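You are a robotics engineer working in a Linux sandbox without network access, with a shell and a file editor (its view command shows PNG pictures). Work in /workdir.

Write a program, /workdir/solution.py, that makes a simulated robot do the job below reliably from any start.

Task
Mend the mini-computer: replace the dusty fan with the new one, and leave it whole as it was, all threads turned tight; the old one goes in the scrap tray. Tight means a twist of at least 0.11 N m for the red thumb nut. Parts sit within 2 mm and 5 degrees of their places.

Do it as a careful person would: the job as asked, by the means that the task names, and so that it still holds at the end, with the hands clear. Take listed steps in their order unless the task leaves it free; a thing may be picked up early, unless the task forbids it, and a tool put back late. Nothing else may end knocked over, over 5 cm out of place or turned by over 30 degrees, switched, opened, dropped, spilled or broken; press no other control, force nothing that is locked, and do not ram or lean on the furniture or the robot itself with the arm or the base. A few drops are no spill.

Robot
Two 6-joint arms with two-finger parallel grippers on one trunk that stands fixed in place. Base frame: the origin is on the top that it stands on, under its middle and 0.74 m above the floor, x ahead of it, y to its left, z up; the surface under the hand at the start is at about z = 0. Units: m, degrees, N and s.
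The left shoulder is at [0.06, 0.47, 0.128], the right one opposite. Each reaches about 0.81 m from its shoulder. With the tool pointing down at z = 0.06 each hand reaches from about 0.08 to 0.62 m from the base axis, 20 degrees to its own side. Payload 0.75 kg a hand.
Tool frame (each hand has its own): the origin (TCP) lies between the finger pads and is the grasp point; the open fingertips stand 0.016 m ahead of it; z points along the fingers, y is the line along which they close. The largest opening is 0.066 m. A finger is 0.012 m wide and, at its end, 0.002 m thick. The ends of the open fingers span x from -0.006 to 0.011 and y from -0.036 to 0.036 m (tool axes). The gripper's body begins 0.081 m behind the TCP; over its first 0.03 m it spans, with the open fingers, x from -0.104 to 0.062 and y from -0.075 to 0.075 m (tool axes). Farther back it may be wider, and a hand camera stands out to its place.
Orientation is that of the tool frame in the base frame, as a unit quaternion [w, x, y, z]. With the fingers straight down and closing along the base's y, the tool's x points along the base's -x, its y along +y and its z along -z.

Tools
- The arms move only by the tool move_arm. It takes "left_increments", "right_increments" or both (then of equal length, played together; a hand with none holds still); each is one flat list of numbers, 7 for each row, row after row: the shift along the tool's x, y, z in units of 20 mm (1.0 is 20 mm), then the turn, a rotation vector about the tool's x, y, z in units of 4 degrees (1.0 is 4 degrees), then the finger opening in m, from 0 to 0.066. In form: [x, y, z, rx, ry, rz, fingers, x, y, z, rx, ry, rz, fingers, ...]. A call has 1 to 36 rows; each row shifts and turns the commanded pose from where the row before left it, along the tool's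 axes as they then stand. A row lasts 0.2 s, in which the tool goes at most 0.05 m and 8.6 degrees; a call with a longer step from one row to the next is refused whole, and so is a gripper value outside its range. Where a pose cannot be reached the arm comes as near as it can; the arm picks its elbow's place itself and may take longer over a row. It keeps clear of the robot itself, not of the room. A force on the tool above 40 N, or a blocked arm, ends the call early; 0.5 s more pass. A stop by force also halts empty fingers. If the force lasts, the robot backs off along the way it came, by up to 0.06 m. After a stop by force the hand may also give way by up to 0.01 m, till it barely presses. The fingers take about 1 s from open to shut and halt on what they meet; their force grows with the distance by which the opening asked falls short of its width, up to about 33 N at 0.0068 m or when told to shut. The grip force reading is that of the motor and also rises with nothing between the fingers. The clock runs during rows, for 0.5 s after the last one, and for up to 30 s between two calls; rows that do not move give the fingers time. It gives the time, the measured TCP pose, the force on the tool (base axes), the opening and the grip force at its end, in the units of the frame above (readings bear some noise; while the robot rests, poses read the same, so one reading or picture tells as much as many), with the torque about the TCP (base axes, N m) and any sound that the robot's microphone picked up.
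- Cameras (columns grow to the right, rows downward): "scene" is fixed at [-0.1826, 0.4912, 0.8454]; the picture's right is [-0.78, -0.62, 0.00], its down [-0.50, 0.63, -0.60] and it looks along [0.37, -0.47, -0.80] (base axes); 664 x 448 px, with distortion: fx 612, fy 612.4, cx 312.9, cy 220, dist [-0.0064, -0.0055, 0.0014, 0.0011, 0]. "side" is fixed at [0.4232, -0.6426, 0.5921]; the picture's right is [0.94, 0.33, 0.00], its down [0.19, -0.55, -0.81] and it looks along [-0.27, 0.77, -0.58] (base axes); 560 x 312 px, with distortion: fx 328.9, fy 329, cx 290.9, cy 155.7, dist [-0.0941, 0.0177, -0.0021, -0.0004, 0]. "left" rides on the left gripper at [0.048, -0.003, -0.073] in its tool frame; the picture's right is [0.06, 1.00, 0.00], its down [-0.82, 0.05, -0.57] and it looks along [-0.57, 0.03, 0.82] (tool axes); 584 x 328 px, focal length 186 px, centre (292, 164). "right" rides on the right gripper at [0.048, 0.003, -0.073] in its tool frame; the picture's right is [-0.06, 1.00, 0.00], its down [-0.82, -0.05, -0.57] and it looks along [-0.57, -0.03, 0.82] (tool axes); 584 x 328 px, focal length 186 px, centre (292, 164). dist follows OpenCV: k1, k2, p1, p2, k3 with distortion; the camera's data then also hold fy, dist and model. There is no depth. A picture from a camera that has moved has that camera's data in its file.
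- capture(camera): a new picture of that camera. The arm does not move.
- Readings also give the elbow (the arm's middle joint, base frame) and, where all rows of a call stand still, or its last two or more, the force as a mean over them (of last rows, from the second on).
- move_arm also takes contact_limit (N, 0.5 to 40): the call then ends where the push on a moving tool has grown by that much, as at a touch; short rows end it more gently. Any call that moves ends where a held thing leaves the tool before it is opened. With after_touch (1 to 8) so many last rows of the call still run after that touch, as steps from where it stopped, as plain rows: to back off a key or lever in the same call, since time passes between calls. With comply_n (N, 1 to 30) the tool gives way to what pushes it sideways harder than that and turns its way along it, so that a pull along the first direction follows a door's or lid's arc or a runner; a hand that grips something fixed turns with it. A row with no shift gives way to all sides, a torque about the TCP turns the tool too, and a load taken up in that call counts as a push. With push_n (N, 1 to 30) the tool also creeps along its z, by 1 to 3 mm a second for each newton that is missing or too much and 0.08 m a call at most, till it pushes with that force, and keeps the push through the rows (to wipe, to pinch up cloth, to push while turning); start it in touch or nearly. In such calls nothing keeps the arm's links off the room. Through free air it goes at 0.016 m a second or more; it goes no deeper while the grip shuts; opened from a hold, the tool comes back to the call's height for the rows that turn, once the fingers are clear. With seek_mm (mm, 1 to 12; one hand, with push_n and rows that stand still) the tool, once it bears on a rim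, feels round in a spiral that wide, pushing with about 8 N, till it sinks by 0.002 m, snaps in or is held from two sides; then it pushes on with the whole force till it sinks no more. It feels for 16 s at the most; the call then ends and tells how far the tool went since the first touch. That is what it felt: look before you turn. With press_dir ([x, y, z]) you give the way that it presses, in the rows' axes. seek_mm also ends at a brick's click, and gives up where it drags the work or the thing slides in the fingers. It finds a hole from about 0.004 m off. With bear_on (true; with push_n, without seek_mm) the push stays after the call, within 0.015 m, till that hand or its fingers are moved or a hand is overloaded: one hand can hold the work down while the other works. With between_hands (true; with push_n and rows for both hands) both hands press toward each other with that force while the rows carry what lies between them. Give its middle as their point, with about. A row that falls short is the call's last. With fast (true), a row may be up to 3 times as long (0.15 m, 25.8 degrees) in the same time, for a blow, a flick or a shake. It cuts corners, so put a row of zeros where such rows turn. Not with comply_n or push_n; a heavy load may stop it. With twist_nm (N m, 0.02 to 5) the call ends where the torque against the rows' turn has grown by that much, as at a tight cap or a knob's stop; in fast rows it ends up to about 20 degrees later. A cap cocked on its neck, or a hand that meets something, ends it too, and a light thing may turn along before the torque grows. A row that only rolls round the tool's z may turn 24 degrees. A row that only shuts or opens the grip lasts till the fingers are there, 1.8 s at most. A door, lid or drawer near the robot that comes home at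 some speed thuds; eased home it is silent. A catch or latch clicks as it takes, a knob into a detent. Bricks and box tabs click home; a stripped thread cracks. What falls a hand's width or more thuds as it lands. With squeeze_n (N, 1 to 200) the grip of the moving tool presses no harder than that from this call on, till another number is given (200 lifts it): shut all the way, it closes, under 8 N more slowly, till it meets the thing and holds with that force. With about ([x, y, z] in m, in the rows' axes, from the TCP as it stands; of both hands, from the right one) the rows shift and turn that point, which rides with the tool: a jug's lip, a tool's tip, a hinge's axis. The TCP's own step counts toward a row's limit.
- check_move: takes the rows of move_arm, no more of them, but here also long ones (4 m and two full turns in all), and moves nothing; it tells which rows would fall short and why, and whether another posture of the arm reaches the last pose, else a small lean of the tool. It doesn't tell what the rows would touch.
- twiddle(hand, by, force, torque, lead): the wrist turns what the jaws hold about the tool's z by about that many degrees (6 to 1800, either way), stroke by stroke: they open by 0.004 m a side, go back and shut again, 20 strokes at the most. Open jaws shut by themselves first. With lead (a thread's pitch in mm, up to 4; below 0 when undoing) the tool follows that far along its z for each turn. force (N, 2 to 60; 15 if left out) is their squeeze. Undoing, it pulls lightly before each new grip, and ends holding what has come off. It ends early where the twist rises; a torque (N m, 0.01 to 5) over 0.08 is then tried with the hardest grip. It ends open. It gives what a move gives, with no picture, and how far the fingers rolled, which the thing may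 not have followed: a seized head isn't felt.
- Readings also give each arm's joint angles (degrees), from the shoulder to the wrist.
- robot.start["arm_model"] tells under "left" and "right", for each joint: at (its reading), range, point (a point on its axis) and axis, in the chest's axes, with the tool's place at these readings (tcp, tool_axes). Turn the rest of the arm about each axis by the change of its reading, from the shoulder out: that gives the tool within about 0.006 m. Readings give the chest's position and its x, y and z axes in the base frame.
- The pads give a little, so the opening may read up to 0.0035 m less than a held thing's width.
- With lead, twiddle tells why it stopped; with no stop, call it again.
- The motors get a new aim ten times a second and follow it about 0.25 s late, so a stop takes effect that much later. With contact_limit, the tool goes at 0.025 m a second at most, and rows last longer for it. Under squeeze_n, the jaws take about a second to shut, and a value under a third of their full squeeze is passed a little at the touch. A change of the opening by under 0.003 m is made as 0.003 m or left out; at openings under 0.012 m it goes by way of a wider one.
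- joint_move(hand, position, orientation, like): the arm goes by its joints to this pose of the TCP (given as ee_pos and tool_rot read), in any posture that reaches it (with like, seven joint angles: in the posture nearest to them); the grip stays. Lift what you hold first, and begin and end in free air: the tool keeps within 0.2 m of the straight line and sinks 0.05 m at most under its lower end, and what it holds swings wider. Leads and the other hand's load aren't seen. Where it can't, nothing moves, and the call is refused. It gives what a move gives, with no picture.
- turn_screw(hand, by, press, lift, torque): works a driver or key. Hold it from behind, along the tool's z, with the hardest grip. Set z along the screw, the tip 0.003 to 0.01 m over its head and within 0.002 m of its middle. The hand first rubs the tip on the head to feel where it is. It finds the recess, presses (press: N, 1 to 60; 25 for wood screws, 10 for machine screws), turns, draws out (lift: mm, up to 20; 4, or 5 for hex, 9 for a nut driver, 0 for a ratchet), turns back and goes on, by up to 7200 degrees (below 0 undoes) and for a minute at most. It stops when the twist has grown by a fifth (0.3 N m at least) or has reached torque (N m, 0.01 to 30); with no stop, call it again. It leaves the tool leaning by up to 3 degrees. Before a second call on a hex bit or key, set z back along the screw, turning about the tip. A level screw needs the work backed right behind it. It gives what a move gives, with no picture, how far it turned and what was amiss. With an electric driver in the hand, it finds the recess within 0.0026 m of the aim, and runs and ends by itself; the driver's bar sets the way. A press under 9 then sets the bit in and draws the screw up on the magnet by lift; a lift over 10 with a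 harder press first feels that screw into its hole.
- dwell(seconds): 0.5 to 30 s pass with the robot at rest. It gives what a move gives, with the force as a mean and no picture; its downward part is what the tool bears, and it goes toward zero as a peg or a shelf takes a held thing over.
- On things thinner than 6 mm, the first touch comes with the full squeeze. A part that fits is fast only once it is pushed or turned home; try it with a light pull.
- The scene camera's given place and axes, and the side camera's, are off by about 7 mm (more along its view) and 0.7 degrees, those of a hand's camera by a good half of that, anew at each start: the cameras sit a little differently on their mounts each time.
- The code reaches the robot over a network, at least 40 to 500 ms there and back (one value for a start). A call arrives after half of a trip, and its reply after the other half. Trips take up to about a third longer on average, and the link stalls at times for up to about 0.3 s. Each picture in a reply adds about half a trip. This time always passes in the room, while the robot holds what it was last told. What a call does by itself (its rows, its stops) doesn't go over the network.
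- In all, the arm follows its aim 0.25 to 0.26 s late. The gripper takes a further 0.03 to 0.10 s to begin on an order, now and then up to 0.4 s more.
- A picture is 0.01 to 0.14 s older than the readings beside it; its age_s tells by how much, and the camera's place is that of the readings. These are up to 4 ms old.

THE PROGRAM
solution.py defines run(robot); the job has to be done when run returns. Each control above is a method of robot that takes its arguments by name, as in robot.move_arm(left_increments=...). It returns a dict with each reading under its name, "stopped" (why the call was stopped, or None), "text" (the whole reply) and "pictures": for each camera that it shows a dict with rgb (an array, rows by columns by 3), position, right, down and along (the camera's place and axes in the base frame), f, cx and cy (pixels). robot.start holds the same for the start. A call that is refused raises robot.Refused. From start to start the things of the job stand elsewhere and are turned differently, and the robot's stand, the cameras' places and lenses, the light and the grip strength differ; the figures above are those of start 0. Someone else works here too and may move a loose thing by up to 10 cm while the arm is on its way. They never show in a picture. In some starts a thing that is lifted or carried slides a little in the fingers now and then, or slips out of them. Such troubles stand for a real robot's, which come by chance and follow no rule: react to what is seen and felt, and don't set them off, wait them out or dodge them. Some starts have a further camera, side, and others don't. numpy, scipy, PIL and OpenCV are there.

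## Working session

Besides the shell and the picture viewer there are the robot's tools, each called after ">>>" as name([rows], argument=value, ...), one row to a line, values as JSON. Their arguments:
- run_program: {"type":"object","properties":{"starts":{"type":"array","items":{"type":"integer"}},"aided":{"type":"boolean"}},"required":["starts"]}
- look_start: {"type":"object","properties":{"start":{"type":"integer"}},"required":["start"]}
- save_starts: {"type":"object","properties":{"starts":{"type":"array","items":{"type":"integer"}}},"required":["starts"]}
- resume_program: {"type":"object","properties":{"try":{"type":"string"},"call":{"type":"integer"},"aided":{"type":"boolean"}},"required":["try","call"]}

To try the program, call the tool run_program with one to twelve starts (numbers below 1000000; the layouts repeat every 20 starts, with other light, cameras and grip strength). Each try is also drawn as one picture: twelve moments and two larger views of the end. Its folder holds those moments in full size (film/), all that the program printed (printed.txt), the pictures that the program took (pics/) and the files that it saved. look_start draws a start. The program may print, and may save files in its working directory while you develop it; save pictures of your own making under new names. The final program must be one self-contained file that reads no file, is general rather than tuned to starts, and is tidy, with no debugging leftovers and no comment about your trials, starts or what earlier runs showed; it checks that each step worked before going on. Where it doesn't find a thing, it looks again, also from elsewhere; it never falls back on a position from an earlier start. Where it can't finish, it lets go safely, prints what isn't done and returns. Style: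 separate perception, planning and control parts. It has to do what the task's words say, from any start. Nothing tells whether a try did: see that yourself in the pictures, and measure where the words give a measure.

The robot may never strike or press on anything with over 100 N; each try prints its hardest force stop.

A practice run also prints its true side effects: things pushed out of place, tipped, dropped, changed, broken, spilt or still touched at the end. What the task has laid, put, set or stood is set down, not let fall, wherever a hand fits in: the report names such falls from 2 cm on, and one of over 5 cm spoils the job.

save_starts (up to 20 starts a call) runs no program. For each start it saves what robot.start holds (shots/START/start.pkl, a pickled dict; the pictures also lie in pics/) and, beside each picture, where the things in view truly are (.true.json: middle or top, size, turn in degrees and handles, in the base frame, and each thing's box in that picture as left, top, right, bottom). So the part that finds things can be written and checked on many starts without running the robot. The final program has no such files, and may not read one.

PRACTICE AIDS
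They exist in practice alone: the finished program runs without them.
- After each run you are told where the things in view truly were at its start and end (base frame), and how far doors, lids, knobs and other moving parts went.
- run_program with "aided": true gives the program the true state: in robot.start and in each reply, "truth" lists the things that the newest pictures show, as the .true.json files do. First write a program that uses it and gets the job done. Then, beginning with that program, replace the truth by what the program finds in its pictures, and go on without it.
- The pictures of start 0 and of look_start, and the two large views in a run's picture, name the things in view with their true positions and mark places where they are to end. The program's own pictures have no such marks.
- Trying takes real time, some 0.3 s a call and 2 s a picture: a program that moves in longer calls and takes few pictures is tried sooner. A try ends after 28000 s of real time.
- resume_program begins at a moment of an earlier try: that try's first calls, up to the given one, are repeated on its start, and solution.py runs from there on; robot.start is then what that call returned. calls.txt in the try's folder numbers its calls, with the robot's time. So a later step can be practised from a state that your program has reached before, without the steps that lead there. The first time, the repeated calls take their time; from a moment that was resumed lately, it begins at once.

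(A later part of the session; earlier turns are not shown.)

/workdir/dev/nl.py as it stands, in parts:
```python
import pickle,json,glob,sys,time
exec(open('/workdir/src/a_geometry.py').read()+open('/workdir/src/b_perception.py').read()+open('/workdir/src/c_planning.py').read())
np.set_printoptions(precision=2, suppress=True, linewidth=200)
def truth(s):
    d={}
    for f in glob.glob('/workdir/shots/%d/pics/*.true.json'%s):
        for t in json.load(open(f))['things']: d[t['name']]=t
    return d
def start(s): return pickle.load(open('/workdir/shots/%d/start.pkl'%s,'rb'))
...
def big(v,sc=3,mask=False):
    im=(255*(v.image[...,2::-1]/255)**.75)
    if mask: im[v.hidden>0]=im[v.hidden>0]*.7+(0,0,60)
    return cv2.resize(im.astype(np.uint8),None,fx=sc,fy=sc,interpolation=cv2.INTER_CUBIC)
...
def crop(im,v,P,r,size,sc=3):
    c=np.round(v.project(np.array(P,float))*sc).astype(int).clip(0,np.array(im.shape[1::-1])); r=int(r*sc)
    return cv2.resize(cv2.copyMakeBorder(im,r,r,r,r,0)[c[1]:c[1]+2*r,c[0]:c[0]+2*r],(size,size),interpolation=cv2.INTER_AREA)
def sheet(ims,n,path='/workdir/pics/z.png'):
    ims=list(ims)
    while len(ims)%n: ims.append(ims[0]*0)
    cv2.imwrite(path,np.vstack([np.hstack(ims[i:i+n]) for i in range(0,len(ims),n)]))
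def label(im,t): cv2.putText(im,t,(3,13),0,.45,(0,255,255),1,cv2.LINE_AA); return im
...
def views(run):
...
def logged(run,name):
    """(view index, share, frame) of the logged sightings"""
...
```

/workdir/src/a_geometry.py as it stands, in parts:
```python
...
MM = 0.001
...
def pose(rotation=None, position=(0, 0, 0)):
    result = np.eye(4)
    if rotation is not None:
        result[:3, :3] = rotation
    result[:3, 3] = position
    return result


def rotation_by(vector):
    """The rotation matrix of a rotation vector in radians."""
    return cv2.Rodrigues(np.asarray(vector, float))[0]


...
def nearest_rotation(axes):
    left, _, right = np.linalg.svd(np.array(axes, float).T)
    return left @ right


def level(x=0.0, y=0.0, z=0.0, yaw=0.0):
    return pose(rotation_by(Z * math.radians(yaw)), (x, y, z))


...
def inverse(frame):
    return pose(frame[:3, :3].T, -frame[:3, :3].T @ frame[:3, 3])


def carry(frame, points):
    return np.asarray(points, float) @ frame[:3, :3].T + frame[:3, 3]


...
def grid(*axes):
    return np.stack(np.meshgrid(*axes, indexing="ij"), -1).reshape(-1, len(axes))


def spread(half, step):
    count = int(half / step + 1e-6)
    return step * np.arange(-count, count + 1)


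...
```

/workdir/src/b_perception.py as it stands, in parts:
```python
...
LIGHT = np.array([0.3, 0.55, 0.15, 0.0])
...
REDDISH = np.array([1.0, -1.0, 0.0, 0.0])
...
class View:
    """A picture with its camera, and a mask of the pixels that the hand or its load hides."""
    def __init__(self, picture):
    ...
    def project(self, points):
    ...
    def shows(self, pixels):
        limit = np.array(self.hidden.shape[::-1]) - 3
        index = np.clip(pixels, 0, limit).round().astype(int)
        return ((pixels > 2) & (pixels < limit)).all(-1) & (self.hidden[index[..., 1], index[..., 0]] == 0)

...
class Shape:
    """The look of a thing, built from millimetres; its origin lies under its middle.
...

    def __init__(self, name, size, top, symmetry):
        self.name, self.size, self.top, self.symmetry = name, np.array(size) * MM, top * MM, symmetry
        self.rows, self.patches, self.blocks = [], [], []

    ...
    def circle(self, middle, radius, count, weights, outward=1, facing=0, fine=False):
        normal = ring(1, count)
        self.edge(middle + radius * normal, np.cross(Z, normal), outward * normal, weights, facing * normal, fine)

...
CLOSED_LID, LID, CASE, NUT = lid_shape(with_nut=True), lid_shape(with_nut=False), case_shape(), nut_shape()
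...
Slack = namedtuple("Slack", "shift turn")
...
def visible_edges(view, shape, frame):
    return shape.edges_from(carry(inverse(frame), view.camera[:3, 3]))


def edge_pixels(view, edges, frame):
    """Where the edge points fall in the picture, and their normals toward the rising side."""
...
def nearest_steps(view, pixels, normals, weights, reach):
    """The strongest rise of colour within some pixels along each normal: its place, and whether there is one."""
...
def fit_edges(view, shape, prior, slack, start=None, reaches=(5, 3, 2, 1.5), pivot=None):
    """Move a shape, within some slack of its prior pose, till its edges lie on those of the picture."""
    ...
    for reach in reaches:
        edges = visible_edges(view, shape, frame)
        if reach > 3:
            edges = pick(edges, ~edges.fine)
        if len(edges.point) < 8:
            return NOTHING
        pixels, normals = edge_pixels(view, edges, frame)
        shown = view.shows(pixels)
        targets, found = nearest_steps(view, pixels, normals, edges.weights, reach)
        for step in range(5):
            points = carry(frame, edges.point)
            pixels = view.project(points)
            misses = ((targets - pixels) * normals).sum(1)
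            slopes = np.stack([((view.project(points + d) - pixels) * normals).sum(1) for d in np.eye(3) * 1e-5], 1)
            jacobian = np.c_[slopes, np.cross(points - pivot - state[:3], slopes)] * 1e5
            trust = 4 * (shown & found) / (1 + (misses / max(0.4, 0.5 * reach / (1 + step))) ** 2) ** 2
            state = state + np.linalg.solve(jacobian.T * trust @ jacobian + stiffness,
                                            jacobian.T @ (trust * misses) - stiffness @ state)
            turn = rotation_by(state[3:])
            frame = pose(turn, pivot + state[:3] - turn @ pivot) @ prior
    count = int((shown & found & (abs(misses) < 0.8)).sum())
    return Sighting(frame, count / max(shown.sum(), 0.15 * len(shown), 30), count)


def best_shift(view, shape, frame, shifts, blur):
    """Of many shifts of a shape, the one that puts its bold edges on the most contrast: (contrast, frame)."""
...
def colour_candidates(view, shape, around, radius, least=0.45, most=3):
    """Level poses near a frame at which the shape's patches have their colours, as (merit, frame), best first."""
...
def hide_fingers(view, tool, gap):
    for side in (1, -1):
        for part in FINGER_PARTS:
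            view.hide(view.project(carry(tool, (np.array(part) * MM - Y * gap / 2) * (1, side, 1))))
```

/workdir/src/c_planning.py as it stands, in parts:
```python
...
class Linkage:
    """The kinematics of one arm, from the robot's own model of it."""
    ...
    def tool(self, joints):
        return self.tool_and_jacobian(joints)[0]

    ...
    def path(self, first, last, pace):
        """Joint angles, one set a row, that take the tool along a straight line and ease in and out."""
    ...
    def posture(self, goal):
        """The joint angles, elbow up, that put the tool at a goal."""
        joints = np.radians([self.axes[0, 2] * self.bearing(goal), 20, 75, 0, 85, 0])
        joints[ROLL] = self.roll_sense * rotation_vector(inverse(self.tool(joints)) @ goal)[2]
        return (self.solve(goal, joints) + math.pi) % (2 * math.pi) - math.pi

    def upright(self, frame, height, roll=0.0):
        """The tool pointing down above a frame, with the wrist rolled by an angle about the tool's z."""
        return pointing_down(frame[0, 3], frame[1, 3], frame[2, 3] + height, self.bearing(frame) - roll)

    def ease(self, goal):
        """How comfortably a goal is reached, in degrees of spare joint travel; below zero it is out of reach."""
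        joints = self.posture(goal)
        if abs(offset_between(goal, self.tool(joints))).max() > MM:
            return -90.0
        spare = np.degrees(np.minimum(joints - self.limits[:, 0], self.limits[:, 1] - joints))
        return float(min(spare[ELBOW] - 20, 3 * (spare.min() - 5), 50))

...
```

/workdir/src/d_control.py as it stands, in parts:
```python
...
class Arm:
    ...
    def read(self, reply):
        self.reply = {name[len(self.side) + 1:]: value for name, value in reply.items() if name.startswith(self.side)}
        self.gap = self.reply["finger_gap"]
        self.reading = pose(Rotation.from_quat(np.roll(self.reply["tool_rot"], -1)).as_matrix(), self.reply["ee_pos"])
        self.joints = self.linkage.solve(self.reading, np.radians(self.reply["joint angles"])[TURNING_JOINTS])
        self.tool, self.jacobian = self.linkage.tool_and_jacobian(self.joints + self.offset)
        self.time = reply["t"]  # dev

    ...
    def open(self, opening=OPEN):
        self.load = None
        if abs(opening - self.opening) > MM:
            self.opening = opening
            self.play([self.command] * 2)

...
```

View /workdir/runs/023_start7/film.png

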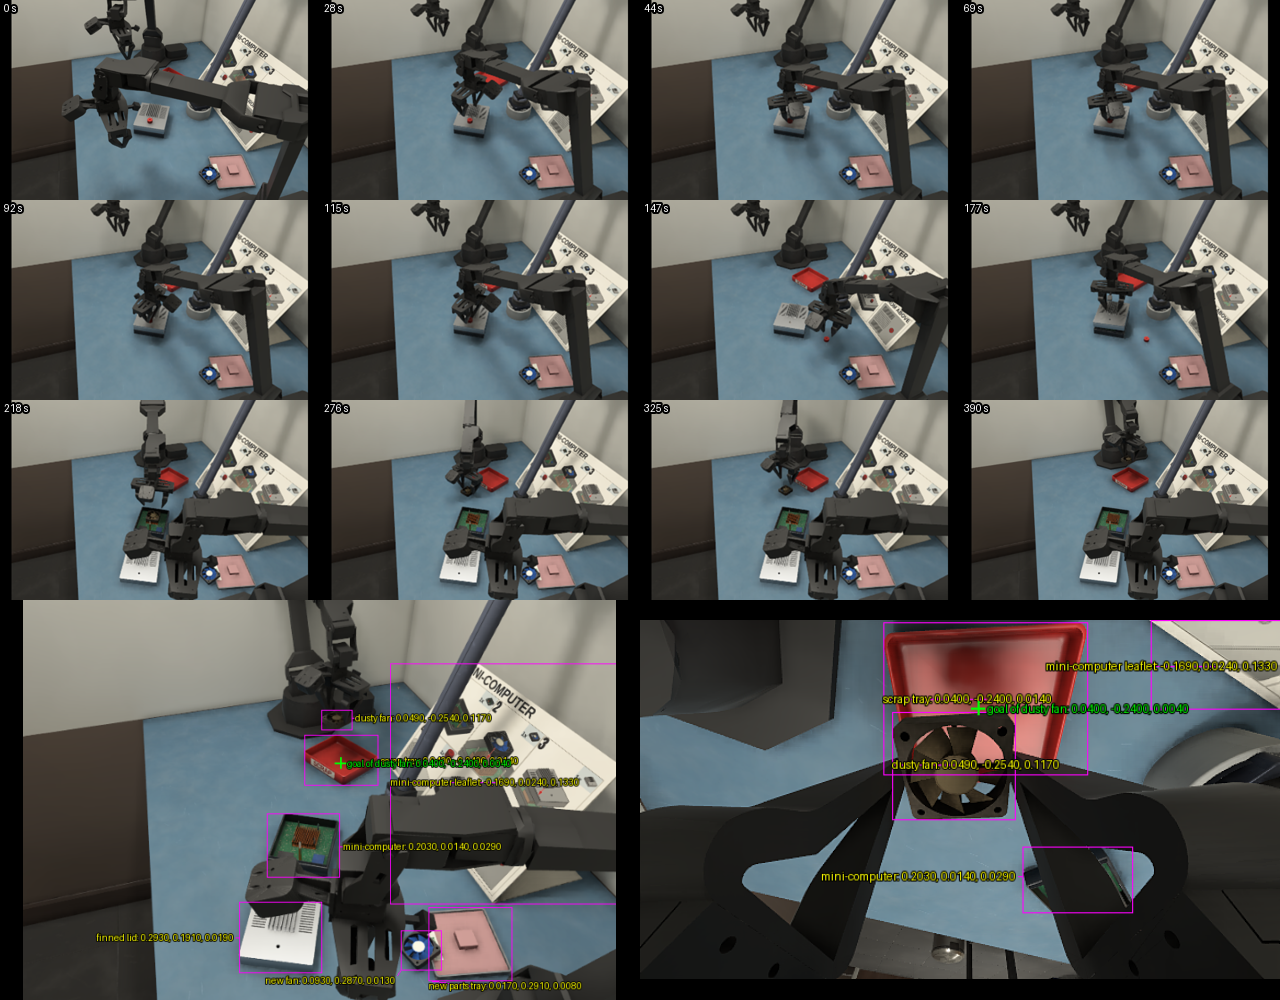

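View /workdir/runs/023_start10/film.png

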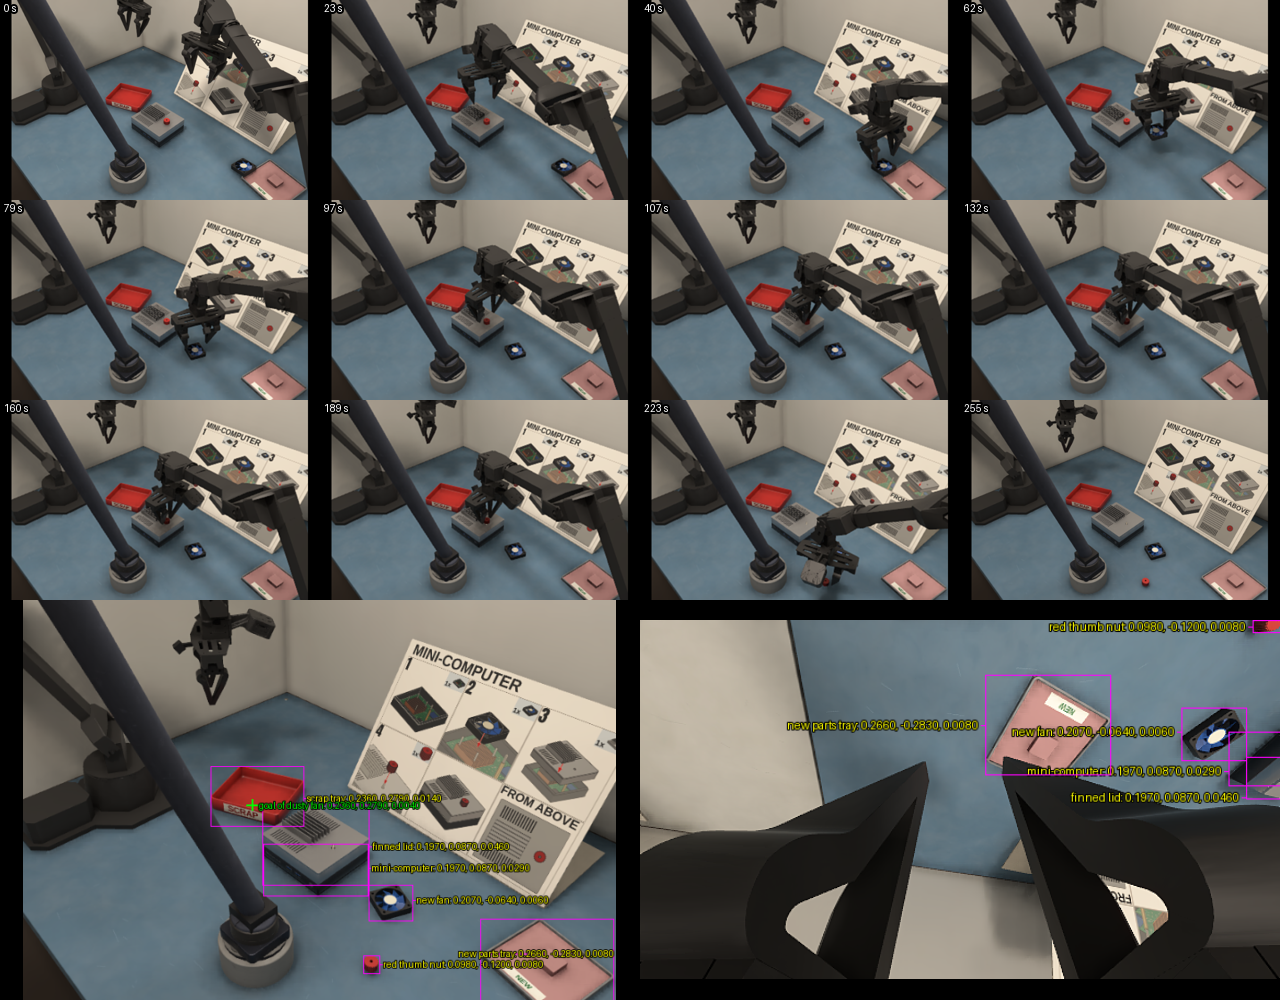

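```bash
cd /workdir; sed -n '128,133p' runs/023_start7/calls.txt | cut -c1-300; cat > dev/t31.py <<'E'
exec(open('/workdir/dev/nl.py').read())
s=start(7)
for side in ('left','right'):
    L=Linkage(s['arm_model'][side],pose(nearest_rotation(s['chest axes']),s['chest position']))
    print(side,L.pivots,np.degrees(L.home))
def elbow(L,j):
    moved=np.eye(4)
    for axis,pivot,angle in list(zip(L.axes,L.pivots,j-L.home))[:2]:
        t=rotation_by(axis*angle); moved=moved@pose(t,pivot-t@pivot)
    return carry(moved,L.pivots[2])
for z in (0.02,0.06,0.1,0.14,0.22):
    for r in (0.17,0.2,0.23,0.26,0.29,0.32):
        g=L.upright(level(0.06,-0.47+r),z); j=L.posture(g); print(z,r,np.degrees(j[1:3]),'back %.3f'%(-0.47-elbow(L,j)[1]),'h %.2f'%elbow(L,j)[2],'ease %.0f'%L.ease(g))
for s in range(20):
    T=truth(s); print(s,end=' ')
    for n in ('scrap tray','new fan','mini-computer'):
        c=np.array(T[n]['centre']); print(n[:7],c[:2],'r=%.2f'%min(np.hypot(c[0]-.06,c[1]-.47),np.hypot(c[0]-.06,c[1]+.47)),end=' | ')
    print(T['mini-computer leaflet']['centre'][:2] if 'mini-computer leaflet' in T else '')
E
python3 dev/t31.py
```

```text
128 229.3 s move_arm
129 231.6 s move_arm
130 231.7 s capture
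131 235.1 s move_arm
132 235.9 s joint_move
133 237.6 s move_arm
left [[0.06 0.47 0.08]
 [0.06 0.47 0.13]
 [0.13 0.41 0.42]
 [0.28 0.29 0.42]
 [0.36 0.22 0.42]
 [0.35 0.22 0.22]] [39.99  5.13 85.73  0.05 89.89 39.94]
right [[ 0.06 -0.47  0.08]
 [ 0.06 -0.47  0.13]
 [ 0.13 -0.35  0.4 ]
 [ 0.23 -0.18  0.45]
 [ 0.28 -0.09  0.47]
 [ 0.27 -0.1   0.27]] [ 60.25  16.59  59.31   0.03 104.87  60.03]
0.02 0.17 [-19.34 154.06] back 0.043 h 0.43 ease 4
0.02 0.2 [-13.15 148.65] back 0.010 h 0.43 ease 9
0.02 0.23 [ -7.61 142.99] back -0.019 h 0.43 ease 15
0.02 0.26 [ -2.5 137.1] back -0.046 h 0.43 ease 21
0.02 0.29 [  2.31 130.97] back -0.072 h 0.43 ease 27
0.02 0.32 [  6.95 124.58] back -0.095 h 0.42 ease 33
0.06 0.17 [-26.75 149.65] back 0.082 h 0.42 ease 8
0.06 0.2 [-20.03 144.67] back 0.047 h 0.43 ease 13
0.06 0.23 [-13.95 139.35] back 0.014 h 0.43 ease 19
0.06 0.26 [ -8.33 133.73] back -0.016 h 0.43 ease 24
0.06 0.29 [ -3.04 127.81] back -0.044 h 0.43 ease 30
0.06 0.32 [  2.02 121.58] back -0.070 h 0.43 ease 36
0.1 0.17 [-31.74 144.22] back 0.107 h 0.41 ease 14
0.1 0.2 [-24.94 139.65] back 0.072 h 0.43 ease 18
0.1 0.23 [-18.67 134.68] back 0.040 h 0.43 ease 23
0.1 0.26 [-12.8  129.34] back 0.008 h 0.43 ease 29
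0.1 0.29 [ -7.24 123.64] back -0.021 h 0.43 ease 34
0.1 0.32 [ -1.88 117.58] back -0.050 h 0.43 ease 40
0.14 0.17 [-34.74 137.98] back 0.122 h 0.41 ease 20
0.14 0.2 [-28.12 133.77] back 0.089 h 0.42 ease 24
0.14 0.23 [-21.88 129.11] back 0.056 h 0.43 ease 29
0.14 0.26 [-15.95 124.03] back 0.025 h 0.43 ease 34
0.14 0.29 [-10.27 118.55] back -0.005 h 0.43 ease 39
0.14 0.32 [ -4.75 112.65] back -0.035 h 0.43 ease 45
0.22 0.17 [-36.31 123.49] back 0.130 h 0.41 ease 35
0.22 0.2 [-30.31 119.79] back 0.100 h 0.42 ease 38
0.22 0.23 [-24.45 115.6 ] back 0.070 h 0.43 ease 42
0.22 0.26 [-18.71 110.9 ] back 0.040 h 0.43 ease 47
0.22 0.29 [-13.05 105.71] back 0.010 h 0.43 ease 50
0.22 0.32 [ -7.43 100.  ] back -0.020 h 0.43 ease 50
0 scrap t [0.27 0.32] r=0.25 | new fan [ 0.37 -0.21] r=0.40 | mini-co [0.19 0.01] r=0.48 | [0.52, 0.062]
1 scrap t [0.32 0.33] r=0.30 | new fan [ 0.25 -0.27] r=0.28 | mini-co [ 0.2  -0.03] r=0.46 | [0.511, 0.006]
2 scrap t [0.25 0.34] r=0.23 | new fan [ 0.28 -0.27] r=0.30 | mini-co [0.17 0.12] r=0.36 | [0.514, 0.124]
3 scrap t [0.2  0.28] r=0.23 | new fan [ 0.29 -0.26] r=0.31 | mini-co [0.13 0.08] r=0.40 | [0.425, 0.005]
4 scrap t [0.27 0.29] r=0.28 | new fan [ 0.2  -0.26] r=0.25 | mini-co [0.16 0.04] r=0.44 | [0.465, 0.049]
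5 scrap t [0.37 0.22] r=0.40 | new fan [ 0.36 -0.25] r=0.38 | mini-co [ 0.19 -0.07] r=0.42 | [0.563, 0.124]
6 scrap t [0.35 0.31] r=0.33 | new fan [ 0.3  -0.32] r=0.29 | mini-co [ 0.16 -0.04] r=0.44 | [0.544, -0.036]
7 scrap t [ 0.04 -0.24] r=0.23 | new fan [0.09 0.29] r=0.19 | mini-co [0.2  0.01] r=0.48 | 
8 scrap t [0.34 0.3 ] r=0.33 | new fan [ 0.37 -0.31] r=0.35 | mini-co [ 0.34 -0.02] r=0.53 | [0.559, -0.021]
9 scrap t [0.31 0.26] r=0.32 | new fan [ 0.38 -0.29] r=0.37 | mini-co [0.37 0.04] r=0.53 | [0.558, -0.016]
10 scrap t [0.24 0.28] r=0.26 | new fan [ 0.25 -0.2 ] r=0.33 | mini-co [0.2  0.09] r=0.41 | [0.472, -0.025]
11 scrap t [0.34 0.28] r=0.34 | new fan [ 0.36 -0.3 ] r=0.34 | mini-co [0.34 0.07] r=0.49 | [0.569, -0.016]
12 scrap t [0.33 0.24] r=0.35 | new fan [ 0.31 -0.23] r=0.35 | mini-co [ 0.21 -0.07] r=0.43 | [0.572, -0.064]
13 scrap t [0.17 0.23] r=0.27 | new fan [ 0.17 -0.31] r=0.19 | mini-co [0.23 0.02] r=0.48 | [0.422, 0.005]
14 scrap t [0.3  0.33] r=0.28 | new fan [ 0.37 -0.23] r=0.39 | mini-co [0.21 0.08] r=0.42 | [0.518, 0.086]
15 scrap t [0.25 0.31] r=0.25 | new fan [ 0.22 -0.27] r=0.26 | mini-co [ 0.25 -0.04] r=0.47 | [0.449, 0.049]
16 scrap t [0.29 0.32] r=0.28 | new fan [ 0.27 -0.25] r=0.30 | mini-co [0.18 0.04] r=0.45 | [0.512, 0.014]
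17 scrap t [0.34 0.29] r=0.34 | new fan [ 0.36 -0.32] r=0.33 | mini-co [0.19 0.04] r=0.45 | [0.523, -0.074]
18 scrap t [0.29 0.29] r=0.29 | new fan [ 0.26 -0.26] r=0.29 | mini-co [0.15 0.01] r=0.47 | [0.518, -0.036]
19 scrap t [0.26 0.32] r=0.25 | new fan [ 0.37 -0.15] r=0.44 | mini-co [ 0.24 -0.04] r=0.46 | [0.529, -0.003]
```

```bash
cd /workdir; cat > dev/t32.py <<'E'
exec(open('/workdir/dev/nl.py').read())
ims=[]
for run,ids in (('023_start5',(56,57,60)),('023_start8',(60,62)),('023_start9',(86,87,90,92,94)),('023_start11',(67,70))):
    V=views(run)
    for i in ids:
        v=V[i]
        ims.append(label(crop(big(v,8),v,carry(v.tool,[0,0,.012 if v.load else .02]),32,480,sc=8),'%s v%d'%(run[-6:],i)))
sheet(ims,4)
E
python3 dev/t32.py
```

```text
(no output)
```

View /workdir/pics/z.png

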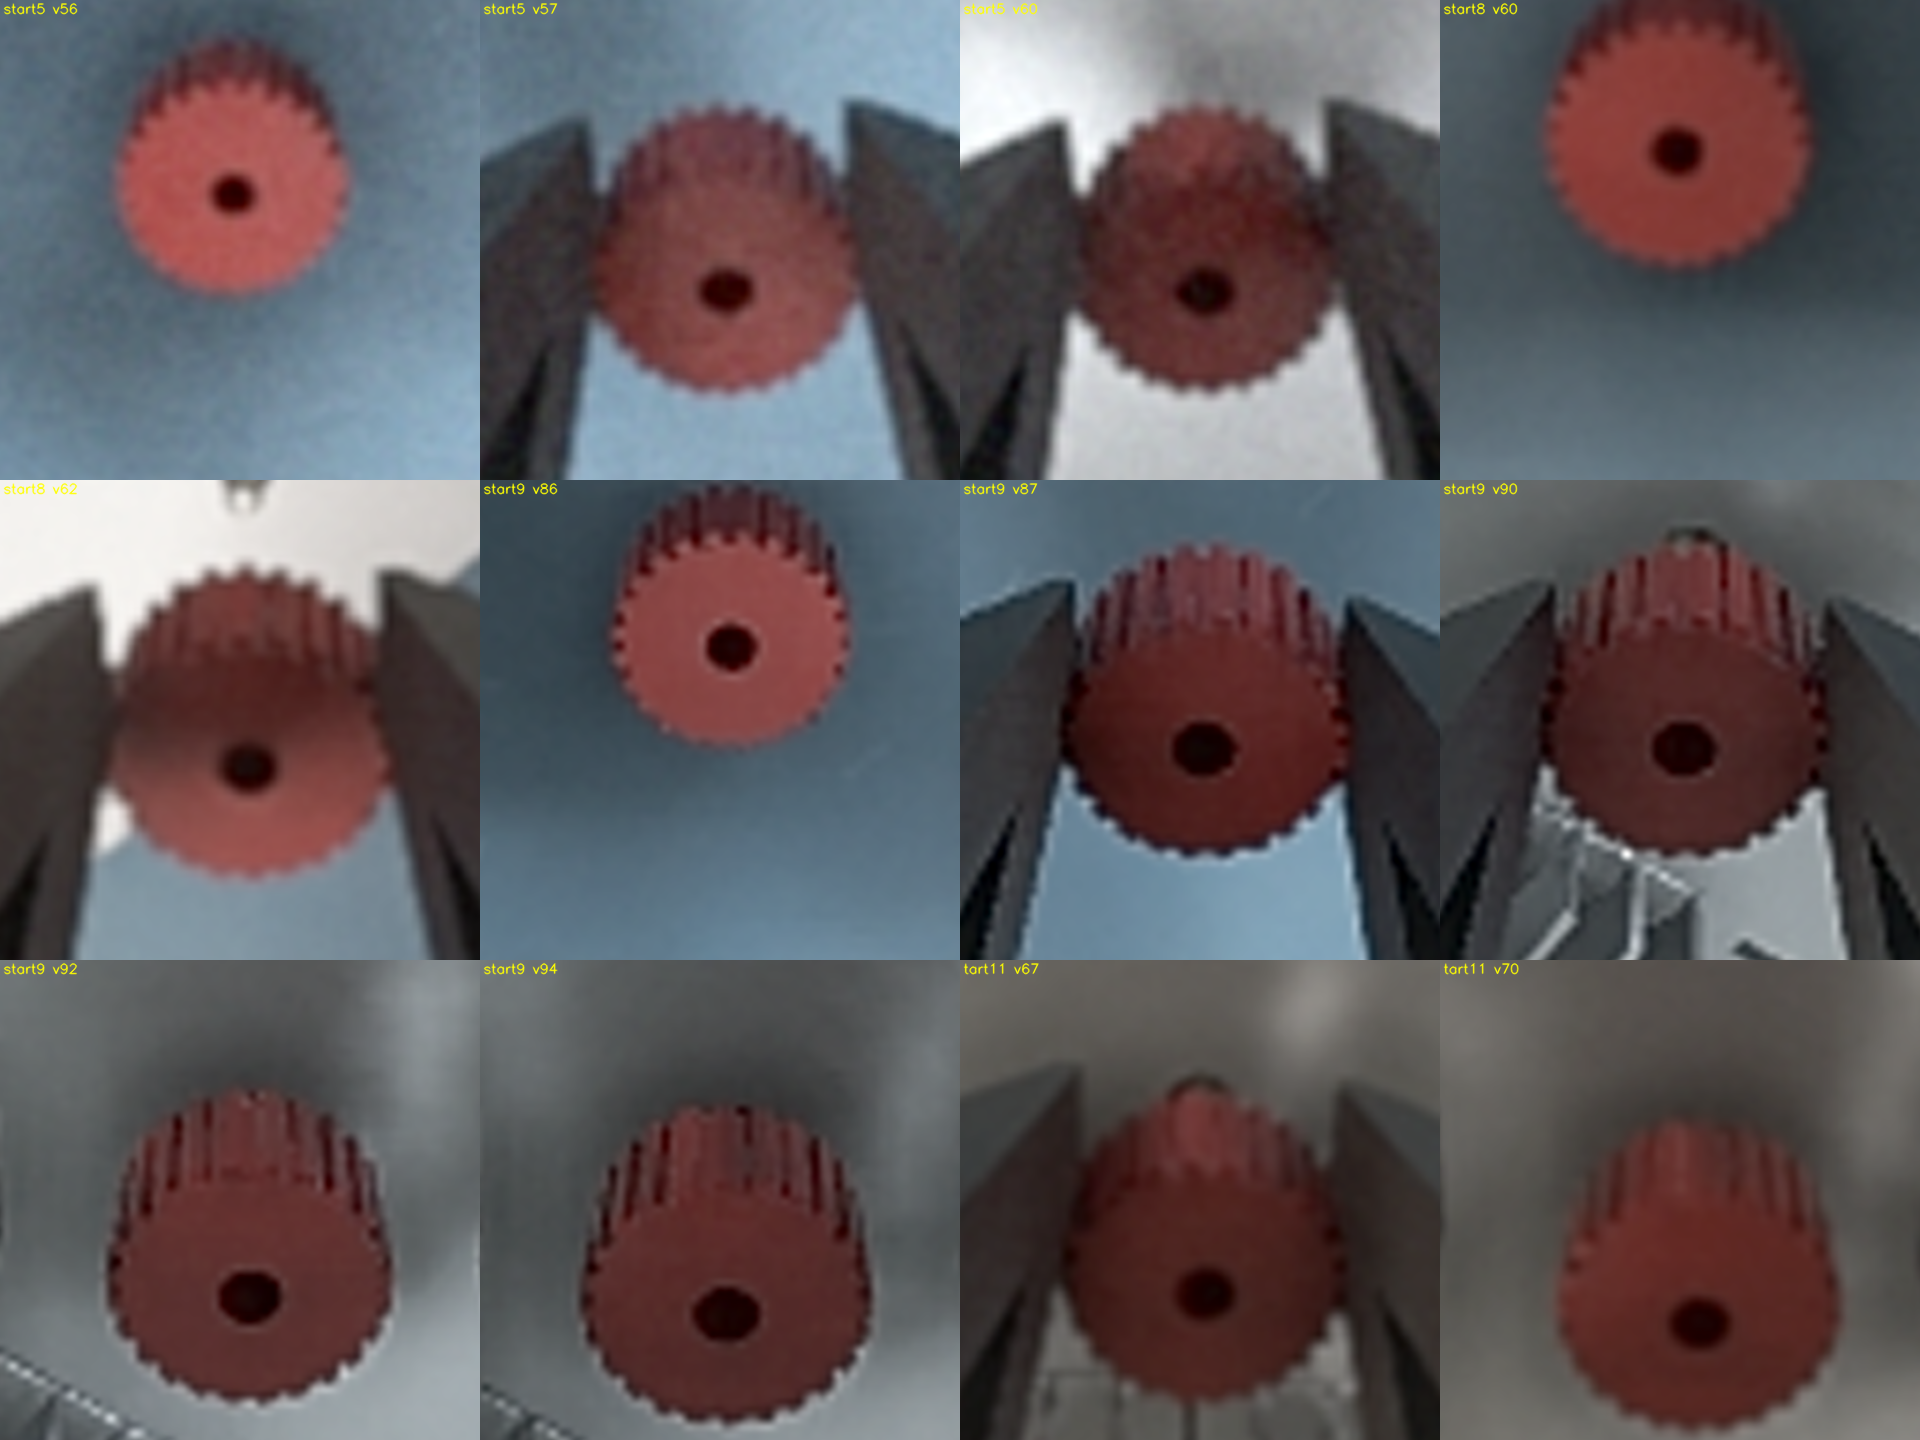

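```bash
cd /workdir; python3 - <<'E'
import re
p='src/b_perception.py'; s=open(p).read()
s=s.replace('''    def __init__(self, name, size, top, symmetry):
        self.name, self.size, self.top, self.symmetry = name, np.array(size) * MM, top * MM, symmetry
''','''    def __init__(self, name, size, top, symmetry, roughness=0.4):
        self.name, self.size, self.top, self.symmetry = name, np.array(size) * MM, top * MM, symmetry
        self.roughness = roughness
''')
s=s.replace("(misses / max(0.4, 0.5 * reach / (1 + step)))","(misses / max(shape.roughness, 0.5 * reach / (1 + step)))")
s=s.replace("(abs(misses) < 0.8)","(abs(misses) < shape.roughness + 0.4)")
s=s.replace("nearest_steps(view, pixels, normals, edges.weights, reach)\n        for","nearest_steps(view, pixels, normals, edges.weights, max(reach, 2.5 * shape.roughness))\n        for")
open(p,'w').write(s)
E
cat > dev/t33.py <<'E'
exec(open('/workdir/dev/nl.py').read())
import os
D=[]
for run in sorted(os.listdir('/workdir/runs')):
    if run[:3] not in('017','021','022','023') or not os.path.exists('/workdir/runs/%s/views.pkl'%run): continue
    for i,v in enumerate(views(run)):
        t=v.truth.get('red thumb nut')
        if not t or t['tilt']>3: continue
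        v.hidden[:]=0; hide_fingers(v,v.tool,v.gap); z=t['foot_top_z'][0]
        d=v.tool[2,3]-z
        if np.hypot(*(v.tool[:2,3]-t['centre'][:2]))>0.03 or d>0.075: continue
        c=colour_candidates(v,NUT,level(*v.tool[:2,3],z),0.02,least=0.2,most=1)
        g=c[0][1] if c else level(*v.tool[:2,3],z)
        g=best_shift(v,NUT,g,grid(spread(.008,.0005),spread(.008,.0005),[0]),1.5)[1]
        kind='hand' if v.load and 'nut' in v.load[0] else 'table' if z<0.01 else 'stud'
        v.d=None; D.append((run,i,kind,d,v,g))
pickle.dump([(r,i,k,d,v.__dict__,g) for r,i,k,d,v,g in D],open('/tmp/nut.pkl','wb')); print(len(D))
E
python3 dev/t33.py
cat > dev/t34.py <<'E'
exec(open('/workdir/dev/nl.py').read())
D=[]
for r,i,k,d,vd,g in pickle.load(open('/tmp/nut.pkl','rb')):
    v=View.__new__(View); v.__dict__=vd; D.append((r,i,k,d,v,g))
def mk(W,r1,r2,rough,rh=1.9):
    s=Shape('n',(20,20,16),12,0,rough); W=np.array(W)
    s.circle((0,0,16),r1,83,W,outward=-1,facing=-1); s.circle((0,0,0),r2,59,W,outward=-1,facing=1); s.circle((0,0,16),rh,16,LIGHT,fine=True); return s
for W,r1,r2,rough in (((1,-1,0,0),8.92,8.45,.4),((1,-1,0,0),9.3,9.3,1.0),((.35,-.7,-.3,0),9.5,9.5,1.0),((.35,-.7,-.3,0),9.5,9.5,1.4),((.5,-.7,-.3,0),9.5,9.5,1.0),((.2,-.7,-.3,0),9.5,9.5,1.0),((.5,-1,0,0),9.5,9.5,1.0)):
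    s=mk(W,r1,r2,rough); R={}
    for r,i,k,d,v,g in D:
        f=fit_edges(v,s,g,Slack(.02,.2),reaches=(5,3,2,2))
        R.setdefault(k,{}).setdefault(r[-2:],[]).append(((f.frame[2,3]-g[2,3])*1e3,f.share))
    print(W,r1,rough)
    for k in R:
        a=np.vstack(list(R[k].values())); print('  ',k,len(a),'z %.1f +- %.1f share %.2f min %.2f'%(a[:,0].mean(),a[:,0].std(),a[:,1].mean(),a[:,1].min()),{r:round(float(np.median(np.array(x)[:,0])),1) for r,x in R[k].items()})
E
python3 dev/t34.py
```

```text
229
(1, -1, 0, 0) 8.92 0.4
   stud 172 z -1.3 +- 1.8 share 0.82 min 0.65 {'t1': -1.8, 't2': -1.5, 't3': -2.5, 't4': -1.6, '10': 1.2, '11': -1.2, 't5': -2.2, 't7': 1.2, 't8': -1.5, 't9': -0.7}
   hand 38 z -2.8 +- 1.6 share 0.86 min 0.77 {'t1': -2.2, 't2': -2.9, 't3': -1.9, 't4': -1.8, '10': -1.4, '11': -2.2, 't5': -6.0, 't7': -1.2, 't8': -3.6, 't9': -2.5}
   table 19 z 4.9 +- 3.1 share 0.78 min 0.36 {'t4': 9.6, '10': 5.9, '11': 0.8, 't5': 2.8, 't7': 4.8, 't8': 6.8, 't9': 3.6}
(1, -1, 0, 0) 9.3 1.0
   stud 172 z -5.7 +- 1.6 share 0.95 min 0.70 {'t1': -6.2, 't2': -5.9, 't3': -6.5, 't4': -5.7, '10': -4.4, '11': -5.6, 't5': -6.8, 't7': -4.8, 't8': -4.9, 't9': -4.9}
   hand 38 z -6.8 +- 1.8 share 0.97 min 0.87 {'t1': -6.3, 't2': -6.5, 't3': -6.0, 't4': -5.7, '10': -5.1, '11': -6.5, 't5': -10.6, 't7': -5.2, 't8': -7.7, 't9': -6.2}
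   table 19 z -1.2 +- 4.0 share 0.88 min 0.39 {'t4': 4.4, '10': -3.1, '11': -5.0, 't5': -2.9, 't7': -1.7, 't8': -0.9, 't9': -2.7}
(0.35, -0.7, -0.3, 0) 9.5 1.0
   stud 172 z -5.4 +- 2.1 share 0.92 min 0.74 {'t1': -5.8, 't2': -6.3, 't3': -7.1, 't4': -4.2, '10': -4.8, '11': -2.9, 't5': -5.9, 't7': -4.9, 't8': -2.2, 't9': -4.3}
   hand 38 z -7.3 +- 1.1 share 0.96 min 0.89 {'t1': -7.1, 't2': -7.1, 't3': -7.0, 't4': -7.5, '10': -5.4, '11': -7.5, 't5': -9.0, 't7': -5.8, 't8': -7.8, 't9': -6.2}
   table 19 z -3.9 +- 3.1 share 0.88 min 0.36 {'t4': -3.1, '10': -3.0, '11': -6.5, 't5': -4.1, 't7': -0.3, 't8': -4.2, 't9': -4.7}
(0.35, -0.7, -0.3, 0) 9.5 1.4
   stud 172 z -5.6 +- 1.8 share 0.95 min 0.75 {'t1': -5.6, 't2': -6.6, 't3': -7.0, 't4': -6.0, '10': -4.5, '11': -4.8, 't5': -5.8, 't7': -4.6, 't8': -2.6, 't9': -4.5}
   hand 38 z -7.2 +- 1.1 share 0.99 min 0.94 {'t1': -7.0, 't2': -6.9, 't3': -6.8, 't4': -7.4, '10': -5.4, '11': -7.4, 't5': -9.0, 't7': -5.7, 't8': -7.7, 't9': -6.1}
   table 19 z -3.8 +- 3.0 share 0.90 min 0.39 {'t4': -3.3, '10': -2.8, '11': -6.1, 't5': -4.0, 't7': -1.2, 't8': -4.0, 't9': -4.4}
(0.5, -0.7, -0.3, 0) 9.5 1.0
   stud 172 z -6.0 +- 1.8 share 0.94 min 0.74 {'t1': -5.9, 't2': -7.1, 't3': -7.2, 't4': -6.7, '10': -4.7, '11': -6.5, 't5': -6.6, 't7': -5.0, 't8': -2.3, 't9': -5.2}
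   hand 38 z -7.3 +- 1.2 share 0.97 min 0.89 {'t1': -7.1, 't2': -7.1, 't3': -7.0, 't4': -7.4, '10': -5.5, '11': -7.6, 't5': -9.2, 't7': -5.8, 't8': -7.8, 't9': -6.2}
   table 19 z -3.9 +- 3.0 share 0.90 min 0.38 {'t4': 1.5, '10': -3.9, '11': -6.4, 't5': -4.5, 't7': -2.6, 't8': -4.2, 't9': -4.5}
(0.2, -0.7, -0.3, 0) 9.5 1.0
   stud 172 z -5.0 +- 2.3 share 0.90 min 0.73 {'t1': -5.7, 't2': -5.9, 't3': -7.0, 't4': -3.4, '10': -3.2, '11': -2.0, 't5': -5.4, 't7': -4.7, 't8': -2.2, 't9': -2.8}
   hand 38 z -7.3 +- 1.1 share 0.96 min 0.88 {'t1': -7.1, 't2': -7.1, 't3': -7.0, 't4': -7.8, '10': -5.4, '11': -7.5, 't5': -9.0, 't7': -5.7, 't8': -7.8, 't9': -6.3}
   table 19 z -3.7 +- 3.6 share 0.83 min 0.35 {'t4': -4.0, '10': -2.3, '11': -7.8, 't5': -3.9, 't7': 0.3, 't8': -1.7, 't9': -5.1}
(0.5, -1, 0, 0) 9.5 1.0
   stud 172 z -6.0 +- 1.8 share 0.94 min 0.74 {'t1': -5.9, 't2': -7.1, 't3': -7.1, 't4': -6.5, '10': -5.0, '11': -6.5, 't5': -6.6, 't7': -5.0, 't8': -2.3, 't9': -5.1}
   hand 38 z -7.3 +- 1.1 share 0.97 min 0.89 {'t1': -7.1, 't2': -7.2, 't3': -7.0, 't4': -7.4, '10': -5.5, '11': -7.6, 't5': -9.1, 't7': -5.8, 't8': -7.7, 't9': -6.2}
   table 19 z -3.6 +- 3.0 share 0.90 min 0.38 {'t4': 1.8, '10': -3.6, '11': -6.1, 't5': -4.1, 't7': -1.2, 't8': -4.0, 't9': -4.4}
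```

```bash
cd /workdir; cat > dev/t35.py <<'E'
exec(open('/workdir/dev/t34.py').read().split('for W,r1')[0])
LD={}
for r in set(d[0] for d in D):
    for i,s,T in logged(r,'lid'): LD[r,i]=T
for W,r1,r2,rough in (((1,-1,0,0),8.92,8.45,.4),((.35,-.7,-.3,0),8.9,8.9,1.0),((.35,-.7,-.3,0),9.0,8.7,1.0),((.35,-.7,-.3,0),9.1,8.6,1.0),((.45,-.7,-.3,0),9.0,8.7,1.0)):
    s=mk(W,r1,r2,rough); R={}; H={}
    for r,i,k,d,v,g in D:
        f=fit_edges(v,s,g,Slack(.02,.2),reaches=(5,3,2,2))
        E=visible_edges(v,s,f.frame); px,n=edge_pixels(v,E,f.frame); t,ok=nearest_steps(v,px,n,E.weights,2.5); m=((t-px)*n).sum(1); ok&=v.shows(px)&(abs(m)<1.5)
        hole=E.point[:,0]**2+E.point[:,1]**2<9e-6; 
        hv=np.linalg.lstsq(np.c_[n[hole&ok],np.ones((hole&ok).sum())],m[hole&ok],rcond=None)[0] if (hole&ok).sum()>5 else np.zeros(3)
        R.setdefault(k,[]).append(((f.frame[2,3]-g[2,3])*1e3,f.share,*hv))
        if k=='stud' and (r,i) in LD and d<0.035:
            a=fit_edges(v,s,LD[r,i]@level(x=.04,z=.025),Slack((1e-4,1e-4,.004),.3),reaches=(5,3,2,2))
            H.setdefault(round(g[2,3]*1e3),[]).append(((inverse(LD[r,i])@a.frame)[2,3]*1e3+27,a.share))
    print(W,r1,r2,rough)
    for k in R: a=np.array(R[k]); print('  ',k,len(a),'z %.1f +- %.1f share %.2f min %.2f'%(a[:,0].mean(),a[:,0].std(),a[:,1].mean(),a[:,1].min()),'hole',a[:,2:].mean(0))
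    print('   ',{h:'%.2f+-%.2f(%d) %.2f'%(np.mean(np.array(x)[:,0]),np.std(np.array(x)[:,0]),len(x),np.min(np.array(x)[:,1])) for h,x in sorted(H.items())})
E
python3 dev/t35.py
```

```text
(1, -1, 0, 0) 8.92 8.45 0.4
   stud 172 z -1.3 +- 1.8 share 0.82 min 0.65 hole [ 0.01 -0.24  0.28]
   hand 38 z -2.8 +- 1.6 share 0.86 min 0.77 hole [-0.06 -0.63  0.35]
   table 19 z 4.9 +- 3.1 share 0.78 min 0.36 hole [-0.04 -0.25 -0.06]
    {50: '50.28+-0.24(13) 0.65', 51: '50.81+-0.43(23) 0.62', 52: '52.05+-0.44(24) 0.65', 53: '52.97+-0.27(12) 0.67', 54: '53.63+-0.35(21) 0.60', 58: '58.40+-0.00(1) 0.79', 59: '60.06+-0.00(1) 0.80', 61: '52.00+-0.00(1) 0.00', 62: '55.27+-5.62(2) 0.04', 64: '61.03+-0.00(1) 0.90'}
(0.35, -0.7, -0.3, 0) 8.9 8.9 1.0
   stud 172 z -0.9 +- 2.2 share 0.90 min 0.72 hole [ 0.   -0.55  0.25]
   hand 38 z -3.0 +- 1.0 share 0.95 min 0.84 hole [-0.02 -0.9   0.35]
   table 19 z 2.2 +- 3.1 share 0.87 min 0.36 hole [-0.01 -0.75 -0.04]
    {50: '50.54+-0.30(13) 0.77', 51: '51.21+-0.37(23) 0.75', 52: '52.43+-0.37(24) 0.76', 53: '53.35+-0.16(12) 0.77', 54: '54.03+-0.25(21) 0.74', 58: '58.70+-0.00(1) 0.76', 59: '47.59+-0.00(1) 0.11', 61: '49.85+-0.00(1) 0.12', 62: '51.48+-1.48(2) 0.06', 64: '50.17+-0.00(1) 0.08'}
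(0.35, -0.7, -0.3, 0) 9.0 8.7 1.0
   stud 172 z -0.7 +- 1.9 share 0.92 min 0.74 hole [ 0.   -0.35  0.25]
   hand 38 z -2.7 +- 0.9 share 0.97 min 0.88 hole [-0.03 -0.67  0.36]
   table 19 z 2.4 +- 2.0 share 0.89 min 0.36 hole [ 0.   -0.54 -0.02]
    {50: '50.41+-0.29(13) 0.80', 51: '51.09+-0.38(23) 0.77', 52: '52.30+-0.37(24) 0.79', 53: '53.22+-0.16(12) 0.78', 54: '53.90+-0.25(21) 0.76', 58: '58.54+-0.00(1) 0.83', 59: '47.44+-0.00(1) 0.12', 61: '49.67+-0.00(1) 0.12', 62: '51.33+-1.47(2) 0.06', 64: '50.01+-0.00(1) 0.10'}
(0.35, -0.7, -0.3, 0) 9.1 8.6 1.0
   stud 172 z -0.9 +- 1.7 share 0.93 min 0.78 hole [ 0.   -0.23  0.26]
   hand 38 z -2.7 +- 0.9 share 0.97 min 0.90 hole [-0.04 -0.51  0.37]
   table 19 z 2.2 +- 1.5 share 0.89 min 0.36 hole [-0.01 -0.41 -0.01]
    {50: '50.28+-0.29(13) 0.82', 51: '50.95+-0.38(23) 0.78', 52: '52.17+-0.37(24) 0.81', 53: '53.08+-0.17(12) 0.80', 54: '53.77+-0.26(21) 0.80', 58: '58.42+-0.00(1) 0.83', 59: '47.25+-0.00(1) 0.12', 61: '49.49+-0.00(1) 0.12', 62: '51.17+-1.47(2) 0.06', 64: '49.85+-0.00(1) 0.10'}
(0.45, -0.7, -0.3, 0) 9.0 8.7 1.0
   stud 172 z -1.1 +- 1.8 share 0.94 min 0.74 hole [-0.   -0.42  0.27]
   hand 38 z -2.7 +- 0.9 share 0.97 min 0.88 hole [-0.03 -0.67  0.36]
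   table 19 z 2.7 +- 2.6 share 0.90 min 0.38 hole [-0.03 -0.5  -0.02]
    {50: '50.40+-0.29(13) 0.81', 51: '51.07+-0.38(23) 0.78', 52: '52.29+-0.37(24) 0.78', 53: '53.21+-0.16(12) 0.78', 54: '53.89+-0.26(21) 0.75', 58: '58.53+-0.00(1) 0.82', 59: '47.49+-0.00(1) 0.12', 61: '49.88+-0.00(1) 0.09', 62: '49.66+-0.15(2) 0.07', 64: '61.07+-0.00(1) 0.96'}
```

```bash
cd /workdir; cat > dev/t36.py <<'E'
exec(open('/workdir/dev/t34.py').read().split('for W,r1')[0])
def mk2(W,p,rough=1.0):
    s=Shape('n',(20,20,16),12,0,rough); W=np.array(W)
    s.circle((0,0,p[1]),p[0],83,W,outward=-1,facing=-1); s.circle((0,0,p[3]),p[2],59,W,outward=-1,facing=1); s.circle((0,0,16),1.8,16,LIGHT,fine=True); return s
W=(.35,-.7,-.3,0); p=np.array([9.1,16,8.6,0.])
for it in range(3):
    s=mk2(W,p); A=[];B=[]
    for r,i,k,d,v,g in D:
        f=fit_edges(v,s,g,Slack((.02,.02,1e-5),.01),reaches=(5,3,2,2)).frame
        E=visible_edges(v,s,f); px,n=edge_pixels(v,E,f); t,ok=nearest_steps(v,px,n,E.weights,2.5); m=((t-px)*n).sum(1); ok&=v.shows(px)&(abs(m)<1.6)
        rad=np.hypot(*E.point[:,:2].T); hole=rad<.003; top=~hole&(E.point[:,2]>.008); bot=~hole&~top
        der=lambda dv:((v.project(carry(f,E.point+dv*1e-5))-px)*n).sum(1)*100
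        R=E.point*(1,1,0)/rad[:,None]
        J=np.c_[der(R)*top,der(Z)*top,der(R)*bot,der(Z)*bot][ok]; N=np.c_[der(X),der(Y),hole][ok]; w=np.where(hole,2,1)[ok]*(0.4 if k=='stud' else 1)
        J=J*w[:,None];N=N*w[:,None]; P=np.eye(len(N))-N@np.linalg.pinv(N); A.append(P@J); B.append(P@(m[ok]*w))
    p=p+np.linalg.lstsq(np.vstack(A),np.concatenate(B),rcond=None)[0]; print(p)
LD={}
for r in set(d[0] for d in D):
    for i,_,T in logged(r,'lid'): LD[r,i]=T
s=mk2(W,p); R={}; H={}
for r,i,k,d,v,g in D:
    f=fit_edges(v,s,g,Slack(.02,.2),reaches=(5,3,2,2))
    R.setdefault(k,[]).append(((f.frame[2,3]-g[2,3])*1e3,f.share))
    if k=='stud' and (r,i) in LD and d<0.035:
        a=fit_edges(v,s,LD[r,i]@level(x=.04,z=.025),Slack((1e-4,1e-4,.004),.3),reaches=(5,3,2,2))
        H.setdefault(round(g[2,3]*1e3),[]).append(((inverse(LD[r,i])@a.frame)[2,3]*1e3+27,a.share))
for k in R: a=np.array(R[k]); print('  ',k,len(a),'z %.1f +- %.1f share %.2f min %.2f'%(a[:,0].mean(),a[:,0].std(),a[:,1].mean(),a[:,1].min()))
print('   ',{h:'%.2f+-%.2f(%d) %.2f'%(np.mean(np.array(x)[:,0]),np.std(np.array(x)[:,0]),len(x),np.min(np.array(x)[:,1])) for h,x in sorted(H.items())})
E
python3 dev/t36.py
```

```text
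[ 9.62 15.18  9.    2.98]
[ 9.68 15.07  9.36  4.38]
[ 9.7  15.05  9.44  4.61]
   stud 172 z 0.2 +- 0.8 share 0.97 min 0.85
   hand 38 z -0.2 +- 0.8 share 1.00 min 0.97
   table 19 z 1.2 +- 1.5 share 0.90 min 0.36
    {50: '50.25+-0.20(13) 0.89', 51: '50.84+-0.39(23) 0.85', 52: '52.06+-0.38(24) 0.85', 53: '52.98+-0.21(12) 0.84', 54: '53.66+-0.31(21) 0.85', 58: '58.39+-0.00(1) 0.98', 59: '59.88+-0.00(1) 0.97', 61: '49.43+-0.00(1) 0.11', 62: '51.18+-1.47(2) 0.06', 64: '49.92+-0.00(1) 0.09'}
```

```bash
cd /workdir; cat > dev/t37.py <<'E'
exec(open('/workdir/dev/nl.py').read())
ims=[]
for run,ids in (('023_start5',(61,62,63)),('023_start8',(65,66,67))):
    V=views(run)
    for i in ids:
        v=V[i]; t=v.truth['red thumb nut']; print(t)
        red=cv2.GaussianBlur((v.image@REDDISH).astype(np.float32),(0,0),5)[60:260,180:400]; y,x=np.unravel_index(red.argmax(),red.shape); y+=60; x+=180
        ims.append(label(cv2.resize(big(v,1)[y-40:y+40,x-40:x+40],(480,480),interpolation=cv2.INTER_CUBIC),'%s v%d'%(run[-6:],i)))
sheet(ims,3)
E
python3 dev/t37.py
```

```text
{'name': 'red thumb nut', 'centre': [0.233, -0.092, 0.06], 'size': [0.02, 0.02, 0.016], 'yaw': 103.0, 'tilt': 90, 'foot_top_z': [0.047, 0.072]}
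{'name': 'red thumb nut', 'centre': [0.233, -0.092, 0.06], 'size': [0.02, 0.02, 0.016], 'yaw': 103.0, 'tilt': 90, 'foot_top_z': [0.047, 0.072]}
{'name': 'red thumb nut', 'centre': [0.233, -0.092, 0.06], 'size': [0.02, 0.02, 0.016], 'yaw': 103.0, 'tilt': 90, 'foot_top_z': [0.047, 0.072]}
{'name': 'red thumb nut', 'centre': [0.353, -0.054, 0.06], 'size': [0.02, 0.02, 0.016], 'yaw': 98.0, 'tilt': 90, 'foot_top_z': [0.048, 0.073]}
{'name': 'red thumb nut', 'centre': [0.353, -0.054, 0.06], 'size': [0.02, 0.02, 0.016], 'yaw': 98.0, 'tilt': 90, 'foot_top_z': [0.048, 0.073]}
{'name': 'red thumb nut', 'centre': [0.353, -0.054, 0.06], 'size': [0.02, 0.02, 0.016], 'yaw': 98.0, 'tilt': 90, 'foot_top_z': [0.048, 0.073]}
```

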